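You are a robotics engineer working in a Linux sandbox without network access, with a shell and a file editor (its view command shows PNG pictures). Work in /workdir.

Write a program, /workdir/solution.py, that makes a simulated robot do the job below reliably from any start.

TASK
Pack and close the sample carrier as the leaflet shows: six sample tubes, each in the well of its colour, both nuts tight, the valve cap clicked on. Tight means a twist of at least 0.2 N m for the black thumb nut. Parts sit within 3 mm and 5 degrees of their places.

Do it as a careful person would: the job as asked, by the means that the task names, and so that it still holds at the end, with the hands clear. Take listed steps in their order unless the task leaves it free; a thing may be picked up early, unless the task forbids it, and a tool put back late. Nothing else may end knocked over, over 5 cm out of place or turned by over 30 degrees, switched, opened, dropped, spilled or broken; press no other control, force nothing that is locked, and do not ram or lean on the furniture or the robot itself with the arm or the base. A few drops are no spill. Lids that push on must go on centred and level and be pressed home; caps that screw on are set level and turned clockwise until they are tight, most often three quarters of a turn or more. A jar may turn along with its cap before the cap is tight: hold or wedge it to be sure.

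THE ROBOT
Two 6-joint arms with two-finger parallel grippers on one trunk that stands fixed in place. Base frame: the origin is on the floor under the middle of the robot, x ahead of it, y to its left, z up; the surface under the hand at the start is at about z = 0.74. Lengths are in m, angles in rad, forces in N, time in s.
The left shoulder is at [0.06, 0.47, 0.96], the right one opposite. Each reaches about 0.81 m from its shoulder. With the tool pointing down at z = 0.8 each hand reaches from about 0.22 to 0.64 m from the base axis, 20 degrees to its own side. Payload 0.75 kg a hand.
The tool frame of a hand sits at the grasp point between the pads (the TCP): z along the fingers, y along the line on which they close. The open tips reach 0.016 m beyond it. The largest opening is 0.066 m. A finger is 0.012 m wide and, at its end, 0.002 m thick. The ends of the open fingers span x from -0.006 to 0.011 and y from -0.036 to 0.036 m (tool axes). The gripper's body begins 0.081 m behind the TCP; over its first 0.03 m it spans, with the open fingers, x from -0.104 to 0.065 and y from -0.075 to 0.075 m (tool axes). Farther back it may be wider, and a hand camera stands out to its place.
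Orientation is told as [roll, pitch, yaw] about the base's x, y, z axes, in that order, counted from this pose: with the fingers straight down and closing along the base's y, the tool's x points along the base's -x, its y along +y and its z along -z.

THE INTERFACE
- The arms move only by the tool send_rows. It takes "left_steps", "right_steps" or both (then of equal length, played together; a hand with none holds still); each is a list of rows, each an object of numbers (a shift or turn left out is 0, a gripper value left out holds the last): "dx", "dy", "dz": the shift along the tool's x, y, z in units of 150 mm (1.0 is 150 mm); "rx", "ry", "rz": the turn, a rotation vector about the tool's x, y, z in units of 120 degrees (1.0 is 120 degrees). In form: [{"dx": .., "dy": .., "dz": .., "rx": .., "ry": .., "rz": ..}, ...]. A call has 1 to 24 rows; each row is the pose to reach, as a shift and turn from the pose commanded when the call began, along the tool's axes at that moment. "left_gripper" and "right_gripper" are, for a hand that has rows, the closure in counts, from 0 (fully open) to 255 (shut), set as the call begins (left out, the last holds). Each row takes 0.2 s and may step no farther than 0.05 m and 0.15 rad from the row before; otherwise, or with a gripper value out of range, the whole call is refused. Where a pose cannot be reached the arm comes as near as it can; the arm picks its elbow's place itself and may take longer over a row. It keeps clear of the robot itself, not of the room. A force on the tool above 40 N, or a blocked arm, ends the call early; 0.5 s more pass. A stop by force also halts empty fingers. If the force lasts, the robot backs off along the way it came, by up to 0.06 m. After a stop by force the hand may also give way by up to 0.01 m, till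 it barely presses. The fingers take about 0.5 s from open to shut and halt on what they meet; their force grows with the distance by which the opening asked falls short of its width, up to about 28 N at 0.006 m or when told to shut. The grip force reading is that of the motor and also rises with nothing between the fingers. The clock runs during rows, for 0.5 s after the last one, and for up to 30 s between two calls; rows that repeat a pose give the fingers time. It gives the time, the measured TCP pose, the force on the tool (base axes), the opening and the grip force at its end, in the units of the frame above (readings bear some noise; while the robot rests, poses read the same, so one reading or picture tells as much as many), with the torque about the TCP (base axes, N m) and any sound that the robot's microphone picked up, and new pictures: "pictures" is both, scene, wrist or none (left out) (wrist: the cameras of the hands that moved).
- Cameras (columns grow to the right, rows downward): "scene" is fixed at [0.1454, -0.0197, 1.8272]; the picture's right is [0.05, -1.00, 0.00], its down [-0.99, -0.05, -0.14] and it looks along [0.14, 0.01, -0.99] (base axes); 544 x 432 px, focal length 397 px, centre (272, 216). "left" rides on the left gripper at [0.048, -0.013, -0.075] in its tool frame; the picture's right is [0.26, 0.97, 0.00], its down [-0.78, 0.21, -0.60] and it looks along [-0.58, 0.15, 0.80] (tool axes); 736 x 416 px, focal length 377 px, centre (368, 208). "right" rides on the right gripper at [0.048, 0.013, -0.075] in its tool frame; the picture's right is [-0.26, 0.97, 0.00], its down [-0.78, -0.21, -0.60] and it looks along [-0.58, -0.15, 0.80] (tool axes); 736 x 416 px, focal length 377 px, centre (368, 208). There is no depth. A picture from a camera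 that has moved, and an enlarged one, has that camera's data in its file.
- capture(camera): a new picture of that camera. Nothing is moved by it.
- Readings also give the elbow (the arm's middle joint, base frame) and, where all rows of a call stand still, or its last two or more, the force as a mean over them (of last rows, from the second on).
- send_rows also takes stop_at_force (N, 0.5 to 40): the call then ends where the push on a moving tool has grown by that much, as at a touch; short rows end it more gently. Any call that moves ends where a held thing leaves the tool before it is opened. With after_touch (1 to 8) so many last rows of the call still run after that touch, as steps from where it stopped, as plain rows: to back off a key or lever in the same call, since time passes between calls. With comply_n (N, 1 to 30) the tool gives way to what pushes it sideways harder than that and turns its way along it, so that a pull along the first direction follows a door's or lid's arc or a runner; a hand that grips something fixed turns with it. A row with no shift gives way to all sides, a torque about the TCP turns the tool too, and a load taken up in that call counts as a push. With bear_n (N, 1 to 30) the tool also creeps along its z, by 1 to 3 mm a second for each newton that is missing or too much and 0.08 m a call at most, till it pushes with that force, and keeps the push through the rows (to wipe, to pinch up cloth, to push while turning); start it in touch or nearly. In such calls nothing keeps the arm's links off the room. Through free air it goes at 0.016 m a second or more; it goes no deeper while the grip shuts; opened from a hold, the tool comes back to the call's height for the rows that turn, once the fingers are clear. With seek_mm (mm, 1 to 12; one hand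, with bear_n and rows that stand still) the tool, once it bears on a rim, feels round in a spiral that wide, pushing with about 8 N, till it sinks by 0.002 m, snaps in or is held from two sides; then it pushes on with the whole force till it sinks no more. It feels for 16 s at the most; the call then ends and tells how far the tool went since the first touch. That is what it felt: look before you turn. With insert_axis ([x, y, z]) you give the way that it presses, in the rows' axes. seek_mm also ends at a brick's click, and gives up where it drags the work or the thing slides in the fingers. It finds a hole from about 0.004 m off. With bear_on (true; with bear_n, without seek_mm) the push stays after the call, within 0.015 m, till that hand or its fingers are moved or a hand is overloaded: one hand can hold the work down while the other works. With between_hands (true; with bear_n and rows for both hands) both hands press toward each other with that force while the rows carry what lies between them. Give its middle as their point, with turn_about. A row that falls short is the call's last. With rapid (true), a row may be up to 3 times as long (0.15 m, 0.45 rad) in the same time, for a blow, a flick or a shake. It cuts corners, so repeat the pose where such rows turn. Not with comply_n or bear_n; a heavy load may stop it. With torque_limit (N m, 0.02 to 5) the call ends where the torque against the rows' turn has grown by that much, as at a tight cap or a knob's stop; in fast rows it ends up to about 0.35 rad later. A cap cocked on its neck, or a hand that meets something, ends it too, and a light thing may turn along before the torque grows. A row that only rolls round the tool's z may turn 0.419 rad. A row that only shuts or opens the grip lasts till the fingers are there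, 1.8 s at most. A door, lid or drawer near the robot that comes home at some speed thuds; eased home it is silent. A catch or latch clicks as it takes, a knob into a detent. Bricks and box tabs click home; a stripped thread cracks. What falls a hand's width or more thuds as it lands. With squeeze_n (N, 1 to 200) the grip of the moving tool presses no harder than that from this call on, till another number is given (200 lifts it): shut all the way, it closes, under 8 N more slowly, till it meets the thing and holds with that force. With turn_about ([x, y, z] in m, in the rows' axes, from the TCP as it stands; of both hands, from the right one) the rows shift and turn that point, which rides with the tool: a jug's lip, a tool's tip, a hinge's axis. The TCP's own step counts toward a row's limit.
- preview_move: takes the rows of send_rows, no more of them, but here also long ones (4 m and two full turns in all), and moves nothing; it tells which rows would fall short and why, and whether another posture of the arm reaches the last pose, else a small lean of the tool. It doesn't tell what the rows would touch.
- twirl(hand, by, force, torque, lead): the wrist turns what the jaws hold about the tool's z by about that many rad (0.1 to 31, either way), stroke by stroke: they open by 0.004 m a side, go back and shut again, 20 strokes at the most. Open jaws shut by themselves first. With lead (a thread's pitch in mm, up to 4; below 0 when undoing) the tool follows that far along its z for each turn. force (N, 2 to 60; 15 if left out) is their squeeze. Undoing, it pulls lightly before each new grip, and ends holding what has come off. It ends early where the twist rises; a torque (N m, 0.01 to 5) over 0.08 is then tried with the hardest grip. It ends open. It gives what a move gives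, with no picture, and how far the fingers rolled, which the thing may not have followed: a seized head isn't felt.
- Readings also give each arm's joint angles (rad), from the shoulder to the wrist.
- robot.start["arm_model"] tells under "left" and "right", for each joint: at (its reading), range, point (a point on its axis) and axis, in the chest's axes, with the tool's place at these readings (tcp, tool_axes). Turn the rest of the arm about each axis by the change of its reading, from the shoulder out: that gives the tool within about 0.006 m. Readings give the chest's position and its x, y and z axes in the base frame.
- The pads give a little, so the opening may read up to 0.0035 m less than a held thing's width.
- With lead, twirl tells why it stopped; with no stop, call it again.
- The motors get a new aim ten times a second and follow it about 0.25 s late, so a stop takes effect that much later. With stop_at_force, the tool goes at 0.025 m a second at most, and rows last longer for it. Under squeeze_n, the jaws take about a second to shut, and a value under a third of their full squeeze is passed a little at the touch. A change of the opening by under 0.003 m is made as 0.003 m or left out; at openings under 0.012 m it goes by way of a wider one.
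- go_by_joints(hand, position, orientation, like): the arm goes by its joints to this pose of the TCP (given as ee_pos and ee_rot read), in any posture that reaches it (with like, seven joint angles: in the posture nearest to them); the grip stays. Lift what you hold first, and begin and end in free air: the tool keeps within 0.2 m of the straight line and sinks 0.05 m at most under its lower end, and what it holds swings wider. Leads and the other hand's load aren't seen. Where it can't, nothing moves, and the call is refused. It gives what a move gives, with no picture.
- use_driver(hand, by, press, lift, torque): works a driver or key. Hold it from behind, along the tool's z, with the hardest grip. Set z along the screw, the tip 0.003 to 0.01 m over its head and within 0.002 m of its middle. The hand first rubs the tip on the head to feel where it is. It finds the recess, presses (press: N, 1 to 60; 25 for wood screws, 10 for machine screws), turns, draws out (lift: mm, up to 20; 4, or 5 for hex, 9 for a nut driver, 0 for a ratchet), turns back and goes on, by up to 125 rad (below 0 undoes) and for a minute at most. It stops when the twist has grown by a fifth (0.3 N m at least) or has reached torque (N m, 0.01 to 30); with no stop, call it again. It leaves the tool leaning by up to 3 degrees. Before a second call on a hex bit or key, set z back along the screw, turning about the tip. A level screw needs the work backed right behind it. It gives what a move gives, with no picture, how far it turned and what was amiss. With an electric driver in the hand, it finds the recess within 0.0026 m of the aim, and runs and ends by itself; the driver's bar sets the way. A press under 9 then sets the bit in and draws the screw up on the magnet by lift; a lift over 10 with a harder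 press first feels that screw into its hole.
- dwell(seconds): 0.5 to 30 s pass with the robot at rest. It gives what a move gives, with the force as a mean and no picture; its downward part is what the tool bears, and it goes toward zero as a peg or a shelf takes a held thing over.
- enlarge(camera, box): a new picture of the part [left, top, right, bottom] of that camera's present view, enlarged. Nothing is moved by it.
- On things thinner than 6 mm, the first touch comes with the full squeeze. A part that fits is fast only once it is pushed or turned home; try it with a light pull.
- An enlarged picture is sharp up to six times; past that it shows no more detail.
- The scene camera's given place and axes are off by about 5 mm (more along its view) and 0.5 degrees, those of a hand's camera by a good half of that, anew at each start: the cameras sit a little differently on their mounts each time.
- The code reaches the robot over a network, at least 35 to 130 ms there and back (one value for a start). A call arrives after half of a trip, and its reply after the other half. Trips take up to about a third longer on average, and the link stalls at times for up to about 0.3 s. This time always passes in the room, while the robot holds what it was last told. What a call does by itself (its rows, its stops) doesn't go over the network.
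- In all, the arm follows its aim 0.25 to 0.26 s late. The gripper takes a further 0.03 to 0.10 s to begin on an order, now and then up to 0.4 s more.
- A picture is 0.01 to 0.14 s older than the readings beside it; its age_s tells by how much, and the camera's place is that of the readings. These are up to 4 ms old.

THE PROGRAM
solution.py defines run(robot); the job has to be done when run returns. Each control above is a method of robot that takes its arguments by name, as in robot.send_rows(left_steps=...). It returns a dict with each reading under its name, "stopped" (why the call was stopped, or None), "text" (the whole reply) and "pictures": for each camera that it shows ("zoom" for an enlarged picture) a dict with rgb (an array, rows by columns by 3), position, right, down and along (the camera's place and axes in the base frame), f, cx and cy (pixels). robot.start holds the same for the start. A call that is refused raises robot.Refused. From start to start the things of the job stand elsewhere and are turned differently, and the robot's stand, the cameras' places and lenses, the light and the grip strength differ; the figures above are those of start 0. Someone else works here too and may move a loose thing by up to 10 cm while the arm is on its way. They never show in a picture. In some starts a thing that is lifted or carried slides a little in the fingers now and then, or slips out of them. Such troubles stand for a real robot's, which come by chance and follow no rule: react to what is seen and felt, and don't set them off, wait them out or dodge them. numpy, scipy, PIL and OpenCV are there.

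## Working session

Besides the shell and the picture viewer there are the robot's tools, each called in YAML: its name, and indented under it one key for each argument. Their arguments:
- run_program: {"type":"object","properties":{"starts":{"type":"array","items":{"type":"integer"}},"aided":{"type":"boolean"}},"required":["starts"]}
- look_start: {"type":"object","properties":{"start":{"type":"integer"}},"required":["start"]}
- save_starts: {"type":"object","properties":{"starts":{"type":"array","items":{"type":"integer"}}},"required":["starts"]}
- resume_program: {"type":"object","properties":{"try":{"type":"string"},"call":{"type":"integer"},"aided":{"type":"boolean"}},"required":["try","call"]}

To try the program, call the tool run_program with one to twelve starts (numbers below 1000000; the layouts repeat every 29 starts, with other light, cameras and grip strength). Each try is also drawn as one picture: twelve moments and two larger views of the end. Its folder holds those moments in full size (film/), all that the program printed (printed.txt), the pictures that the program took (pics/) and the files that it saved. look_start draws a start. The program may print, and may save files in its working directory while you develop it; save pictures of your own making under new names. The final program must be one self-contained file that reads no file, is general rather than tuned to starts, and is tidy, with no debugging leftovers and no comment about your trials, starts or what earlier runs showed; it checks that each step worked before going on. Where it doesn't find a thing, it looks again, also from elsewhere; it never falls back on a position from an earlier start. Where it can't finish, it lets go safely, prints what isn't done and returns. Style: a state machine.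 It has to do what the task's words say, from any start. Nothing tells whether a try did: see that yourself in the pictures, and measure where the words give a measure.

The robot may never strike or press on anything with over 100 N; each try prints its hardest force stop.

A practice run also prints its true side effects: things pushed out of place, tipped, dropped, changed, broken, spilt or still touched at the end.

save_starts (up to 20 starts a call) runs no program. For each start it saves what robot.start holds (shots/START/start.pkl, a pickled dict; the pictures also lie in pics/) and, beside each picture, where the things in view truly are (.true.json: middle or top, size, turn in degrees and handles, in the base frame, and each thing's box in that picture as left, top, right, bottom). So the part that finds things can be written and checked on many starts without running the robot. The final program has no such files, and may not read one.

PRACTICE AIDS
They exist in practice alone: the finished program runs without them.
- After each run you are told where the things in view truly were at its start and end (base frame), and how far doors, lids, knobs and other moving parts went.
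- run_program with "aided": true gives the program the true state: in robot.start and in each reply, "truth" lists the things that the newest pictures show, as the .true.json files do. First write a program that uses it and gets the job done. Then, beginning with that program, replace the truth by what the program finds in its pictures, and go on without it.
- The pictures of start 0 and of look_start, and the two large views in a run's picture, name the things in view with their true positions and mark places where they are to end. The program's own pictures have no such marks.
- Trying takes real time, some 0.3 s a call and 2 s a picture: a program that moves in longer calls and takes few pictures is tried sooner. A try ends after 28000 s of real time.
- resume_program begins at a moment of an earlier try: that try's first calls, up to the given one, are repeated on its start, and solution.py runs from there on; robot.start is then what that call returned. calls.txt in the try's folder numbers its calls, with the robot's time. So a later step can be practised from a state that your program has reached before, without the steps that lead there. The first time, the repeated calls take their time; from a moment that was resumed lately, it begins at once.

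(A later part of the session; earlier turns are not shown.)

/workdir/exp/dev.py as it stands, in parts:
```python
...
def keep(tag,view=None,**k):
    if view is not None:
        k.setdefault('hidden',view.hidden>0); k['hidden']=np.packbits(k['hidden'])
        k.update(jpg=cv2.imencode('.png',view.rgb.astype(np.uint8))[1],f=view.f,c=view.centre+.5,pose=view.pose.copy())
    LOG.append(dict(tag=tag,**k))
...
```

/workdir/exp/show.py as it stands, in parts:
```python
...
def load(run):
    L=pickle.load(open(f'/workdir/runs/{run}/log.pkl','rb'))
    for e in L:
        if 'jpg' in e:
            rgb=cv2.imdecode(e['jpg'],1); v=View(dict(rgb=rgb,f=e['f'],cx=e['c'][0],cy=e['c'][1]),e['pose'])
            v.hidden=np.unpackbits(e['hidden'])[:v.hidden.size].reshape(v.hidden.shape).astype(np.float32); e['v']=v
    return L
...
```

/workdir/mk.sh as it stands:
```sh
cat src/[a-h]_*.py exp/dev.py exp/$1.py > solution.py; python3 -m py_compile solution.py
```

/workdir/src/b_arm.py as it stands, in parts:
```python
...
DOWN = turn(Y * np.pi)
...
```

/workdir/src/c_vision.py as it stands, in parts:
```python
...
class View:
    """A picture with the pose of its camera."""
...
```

View /workdir/v/a.png

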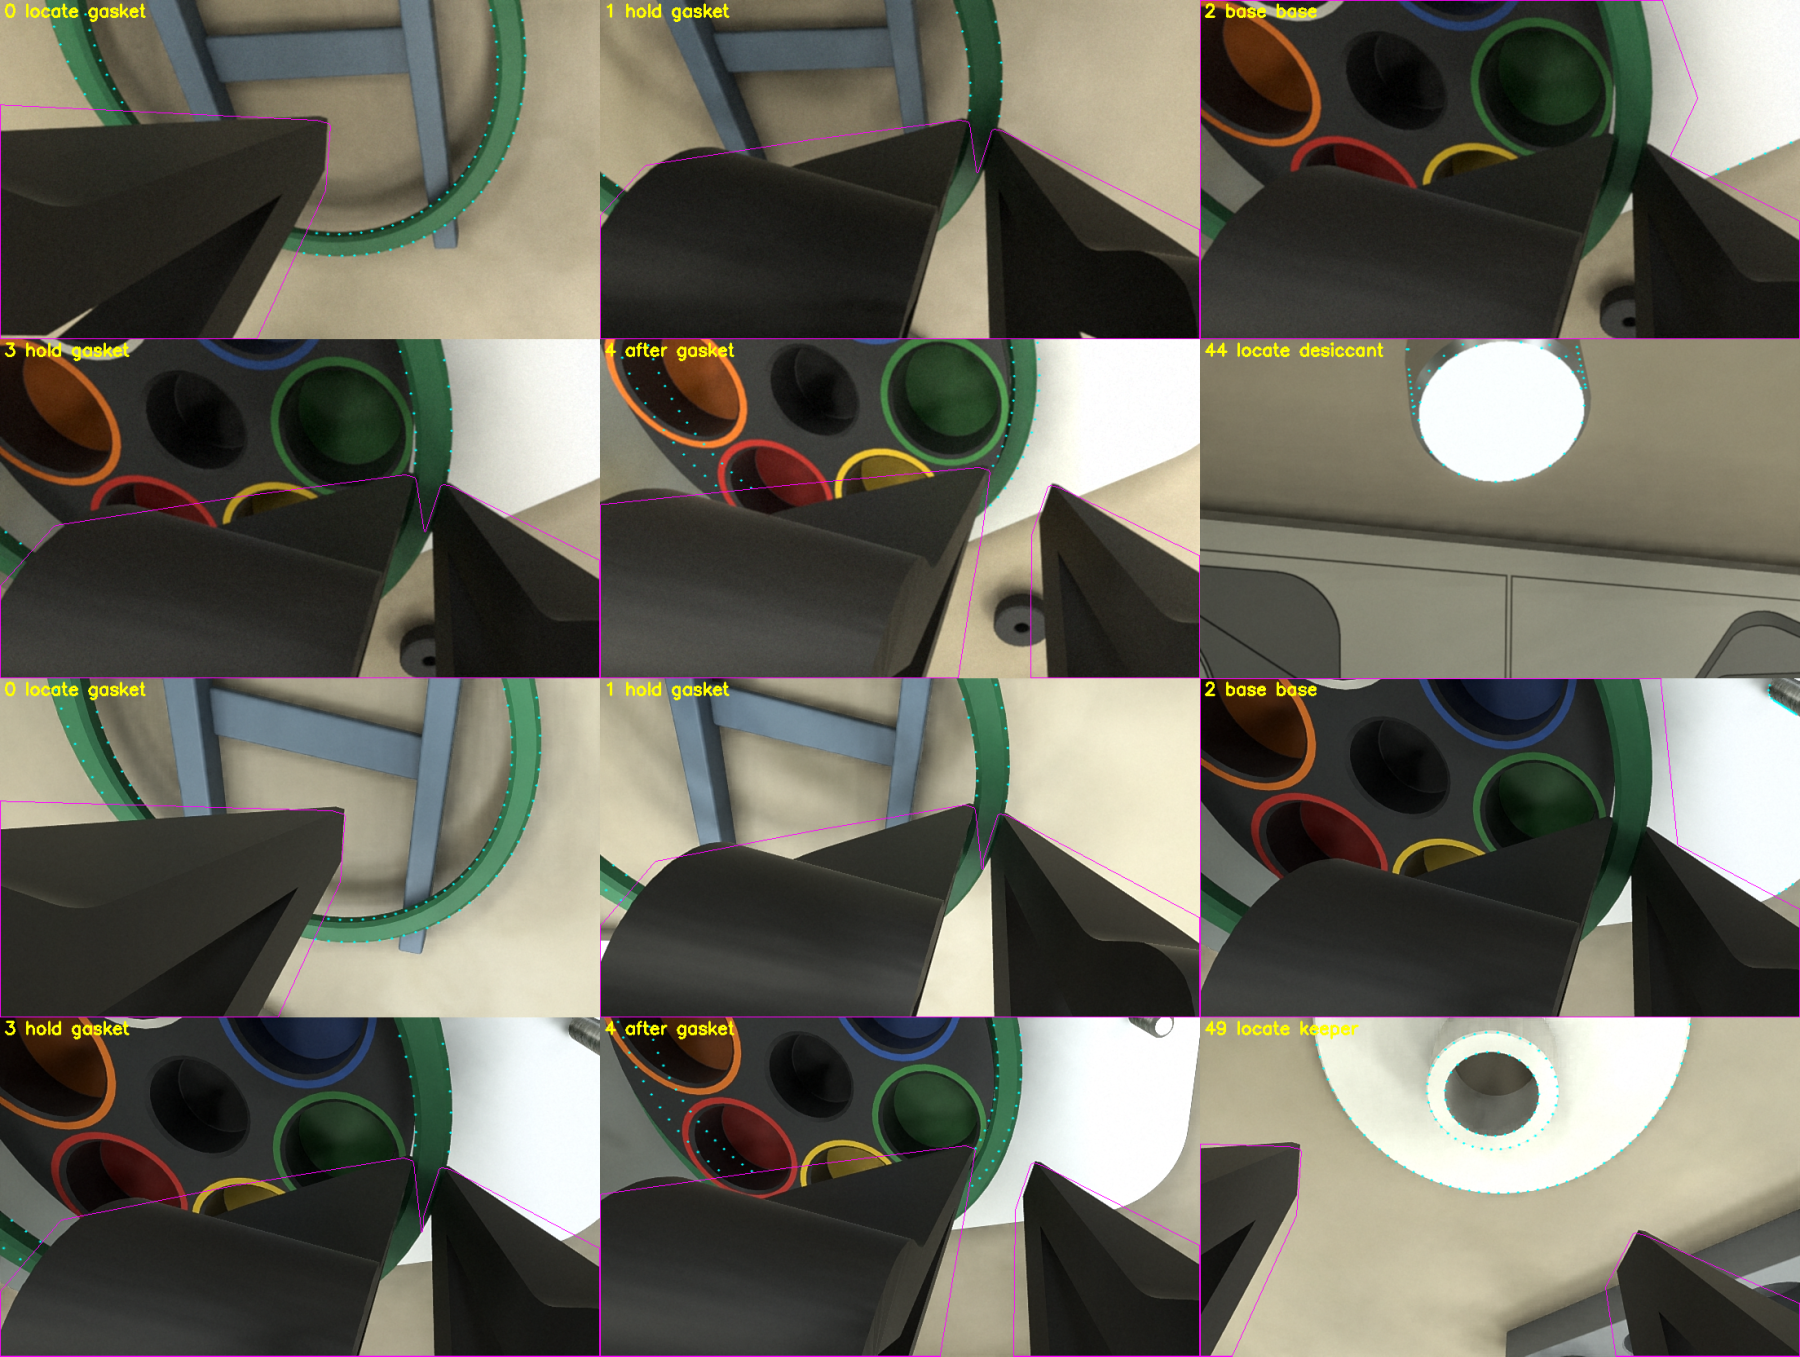

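```bash
cd /workdir; tail -8 runs/014_start0/calls.txt; ls runs/014_start0; cat > exp/e10.py <<'E'
def job(robot):
    def pic(t):
        for c in ('right',):
            r=robot.capture(camera=c); keep(t,View(r['pictures'][c])); print(t,[(x['centre'],x['tilt']) for x in r['truth'] if 'desic' in x['name']],r.get('right_finger_gap'),r.get('right_gripper_force'))
    pic('0'); r=robot.start
    R=(Rotation.from_euler('xyz',r['right_ee_rot']).as_matrix()@DOWN[:3,:3])
    for k in range(8):
        d=R.T@Z*.008/.15
        r=robot.send_rows(right_steps=[dict(dx=d[0],dy=d[1],dz=d[2])]); print(r['text'][:50],r['stopped'],r['right_ee_pos'],r['right_finger_gap'],r['right_gripper_force']); pic(str(k+1))
E
sh mk.sh e10; python3 -c "
import json;print(json.load(open('runs/014_start2/pics/000_scene.json')))"; ls runs/014_start2/pics | head -12
```

```text
274 448.2 s send_rows
275 448.2 s enlarge
276 449.2 s send_rows
277 450.3 s send_rows
278 451.9 s send_rows
279 453.6 s send_rows
280 455.4 s send_rows
281 457.4 s send_rows
calls.txt
film
film.png
gasket.pkl
log.pkl
pics
printed.txt
red.pkl
solution.py
{'position': [0.0262, 0.8167, 1.5092], 'right': [-0.8231, -0.5679, 0.0], 'down': [-0.4104, 0.5948, -0.6912], 'along': [0.3925, -0.5689, -0.7227], 'f': 525.5, 'cx': 272.0, 'cy': 216.0, 'age_s': 0.029}
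000_left.json
000_left.png
000_right.json
000_right.png
000_scene.json
000_scene.png
003_scene.json
003_scene.png
004_zoom.json
004_zoom.png
008_zoom.json
008_zoom.png
```

View /workdir/runs/014_start2/film.png

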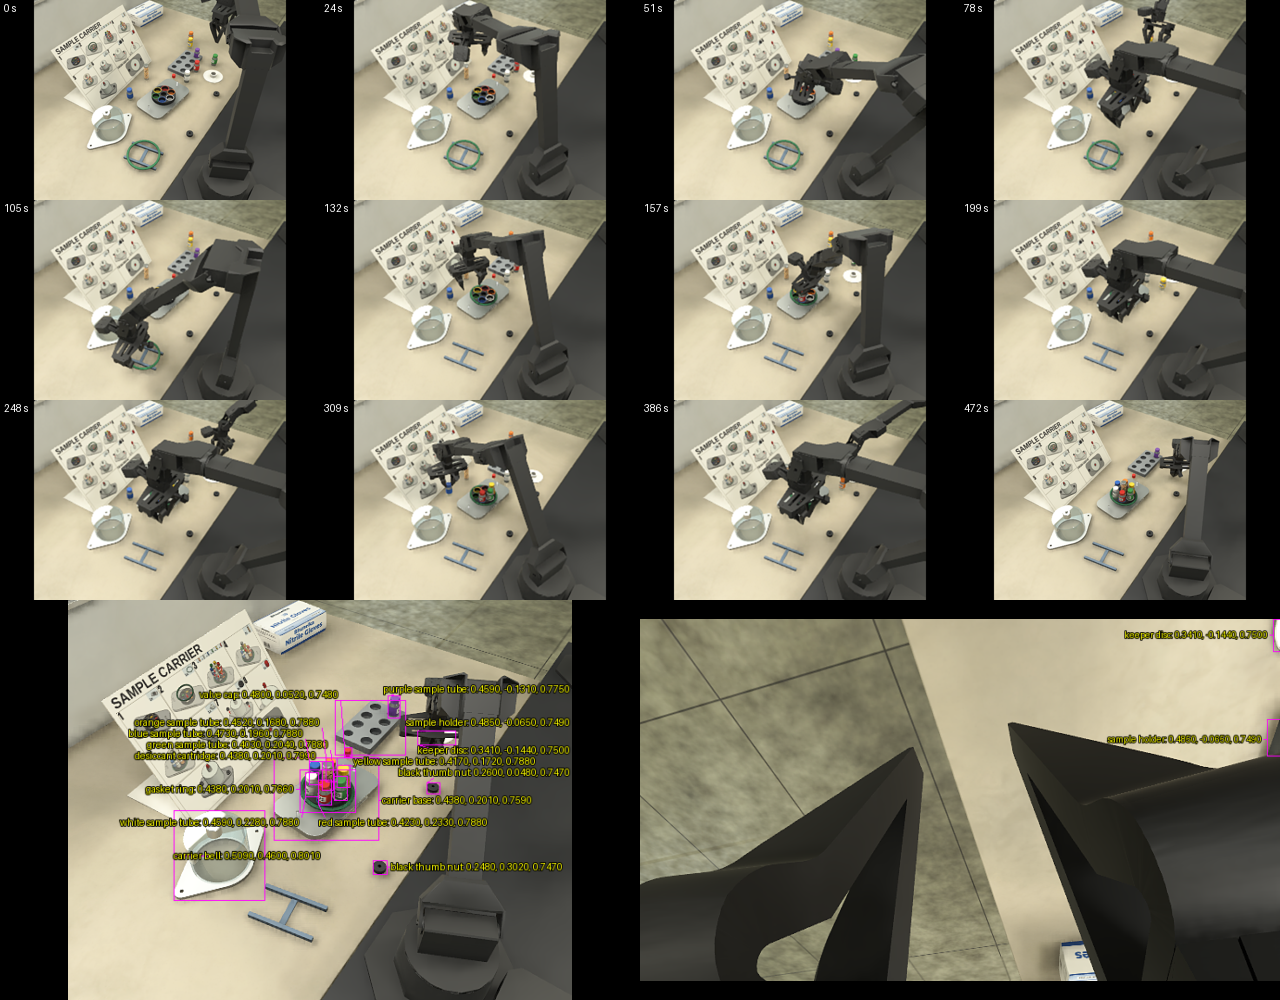

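resume_program:
  try: "014_start0"
  call: 280
  aided: true

```text
start 0: the program ran to its end; ended at 463 s after 17 calls; force stops 0; side effects: none; picture: runs/015_start0/film.png
truly, at the start (base frame, m): carrier base middle [0.45, 0.095, 0.759], turned -89.0 degrees; gasket ring middle [0.308, 0.365, 0.753], turned -83.0 degrees; desiccant cartridge middle [0.57, -0.062, 0.782], turned 62.0 degrees; keeper disc middle [0.29, -0.192, 0.75], turned 50.0 degrees; carrier bell middle [0.505, 0.36, 0.801], turned -104.0 degrees; red sample tube middle [0.64, -0.261, 0.771], turned 172.0 degrees; yellow sample tube middle [0.452, -0.057, 0.771], turned -57.0 degrees; green sample tube middle [0.588, -0.016, 0.771], turned 6.0 degrees; blue sample tube middle [0.323, -0.033, 0.771], turned 40.0 degrees; white sample tube middle [0.589, -0.176, 0.771], turned -116.0 degrees; orange sample tube middle [0.337, 0.066, 0.771], turned -87.0 degrees; black thumb nut middle [0.268, 0.039, 0.747], turned 22.0 degrees; black thumb nut middle [0.569, 0.103, 0.747], turned 38.0 degrees; valve cap middle [0.306, 0.132, 0.748], turned 32.0 degrees; purple sample tube middle [0.459, -0.231, 0.775], turned -61.0 degrees; sample holder middle [0.485, -0.165, 0.749], turned -90.0 degrees
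truly, at the end (base frame, m): carrier base middle [0.45, 0.095, 0.759], turned -89.0 degrees; gasket ring middle [0.45, 0.094, 0.758], turned -113.0 degrees; desiccant cartridge middle [0.566, -0.064, 0.782], turned 70.0 degrees; keeper disc middle [0.29, -0.192, 0.75], turned 50.0 degrees; carrier bell middle [0.505, 0.36, 0.801], turned -104.0 degrees; red sample tube middle [0.468, 0.064, 0.788], turned -98.0 degrees; yellow sample tube middle [0.485, 0.096, 0.788], turned -88.0 degrees; green sample tube middle [0.466, 0.126, 0.788], turned -74.0 degrees; blue sample tube middle [0.432, 0.124, 0.788], turned 70.0 degrees; white sample tube middle [0.415, 0.094, 0.788], turned -114.0 degrees; orange sample tube middle [0.433, 0.064, 0.788], turned -69.0 degrees; black thumb nut middle [0.268, 0.039, 0.747], turned 22.0 degrees; black thumb nut middle [0.569, 0.103, 0.747], turned 38.0 degrees; valve cap middle [0.306, 0.132, 0.748], turned 32.0 degrees; sample holder middle [0.485, -0.165, 0.749], turned -90.0 degrees; purple sample tube middle [0.459, -0.231, 0.775], turned -61.0 degrees
0 [([0.571, -0.062, 0.782], 1)] None None
time_s: 456.2
left_ee_pos: [0.2557, 0.4702, 1.0102 None [0.5651, -0.0682, 0.8264] 0.0207 27.9
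1 [([0.57, -0.063, 0.782], 1)] None None
time_s: 457.1
left_ee_pos: [0.2557, 0.4702, 1.0102 None [0.5626, -0.0702, 0.8266] 0.0207 27.6
2 [([0.567, -0.065, 0.782], 1)] None None
time_s: 457.9
left_ee_pos: [0.2557, 0.4702, 1.0103 None [0.5607, -0.0718, 0.8268] 0.0207 28.0
3 [([0.565, -0.067, 0.782], 1)] None None
time_s: 458.7
left_ee_pos: [0.2557, 0.4702, 1.0103 None [0.5601, -0.0725, 0.8322] 0.0207 27.9
4 [([0.564, -0.068, 0.788], 1)] None None
time_s: 459.7
left_ee_pos: [0.2557, 0.4703, 1.0103 None [0.561, -0.0722, 0.8393] 0.0207 27.8
5 [([0.565, -0.067, 0.795], 1)] None None
time_s: 460.6
left_ee_pos: [0.2557, 0.4703, 1.0104 None [0.5608, -0.0721, 0.8473] 0.0221 0.2
6 [([0.566, -0.067, 0.798], 0)] None None
time_s: 461.7
left_ee_pos: [0.2562, 0.4703, 1.0104 stopped in row 1 (right hand): the held thing left the tool; the commanded pose is now the measured one [0.5614, -0.0719, 0.8508] 0.0 22.3
7 [([0.566, -0.064, 0.782], 0)] None None
time_s: 462.5
left_ee_pos: [0.2561, 0.4703, 1.0103 None [0.5594, -0.0732, 0.8505] 0.0 22.0
8 [([0.566, -0.064, 0.782], 0)] None None
```

```bash
cd /workdir; python3 -c "
import json,glob
for s in list(range(32))+[58,59]:
    j=json.load(open(f'shots/{s}/pics/000_scene.json')); print(s,[round(x,2) for x in j['position']],round(j['f']),end=' | ')
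"
```

```text
0 [0.15, -0.02, 1.83] 397 | 1 [0.28, -0.76, 1.43] 495 | 2 [0.03, 0.82, 1.51] 526 | 3 [0.18, 1.09, 1.81] 592 | 4 [0.09, -1.06, 1.59] 594 | 5 [0.06, 0.87, 1.46] 522 | 6 [0.14, -0.59, 1.65] 487 | 7 [0.21, 0.95, 1.42] 502 | 8 [0.28, 0.79, 1.51] 491 | 9 [0.28, 1.03, 1.39] 536 | 10 [-0.0, 1.12, 1.88] 594 | 11 [0.2, 0.76, 1.5] 513 | 12 [0.33, 0.83, 1.51] 448 | 13 [0.03, -0.29, 1.68] 481 | 14 [-0.1, 0.86, 1.41] 468 | 15 [0.21, -1.17, 1.97] 594 | 16 [0.13, 1.22, 1.56] 594 | 17 [0.25, -0.62, 1.43] 541 | 18 [0.17, 0.89, 1.35] 557 | 19 [0.21, 0.87, 1.42] 503 | 20 [0.17, 0.89, 1.49] 479 | 21 [0.11, 0.95, 1.34] 518 | 22 [0.14, 0.97, 1.38] 534 | 23 [0.46, 0.98, 1.37] 472 | 24 [0.13, 1.14, 1.55] 594 | 25 [0.38, -0.8, 1.38] 460 | 26 [0.14, -0.68, 1.85] 594 | 27 [0.11, 0.86, 1.51] 467 | 28 [0.11, 0.82, 1.54] 470 | 29 [0.18, -0.81, 1.82] 594 | 30 [0.05, -1.06, 2.18] 594 | 31 [0.11, 0.88, 1.47] 512 | 58 [-0.02, 0.76, 1.47] 482 | 59 [0.04, 0.83, 1.39] 485 | 
```

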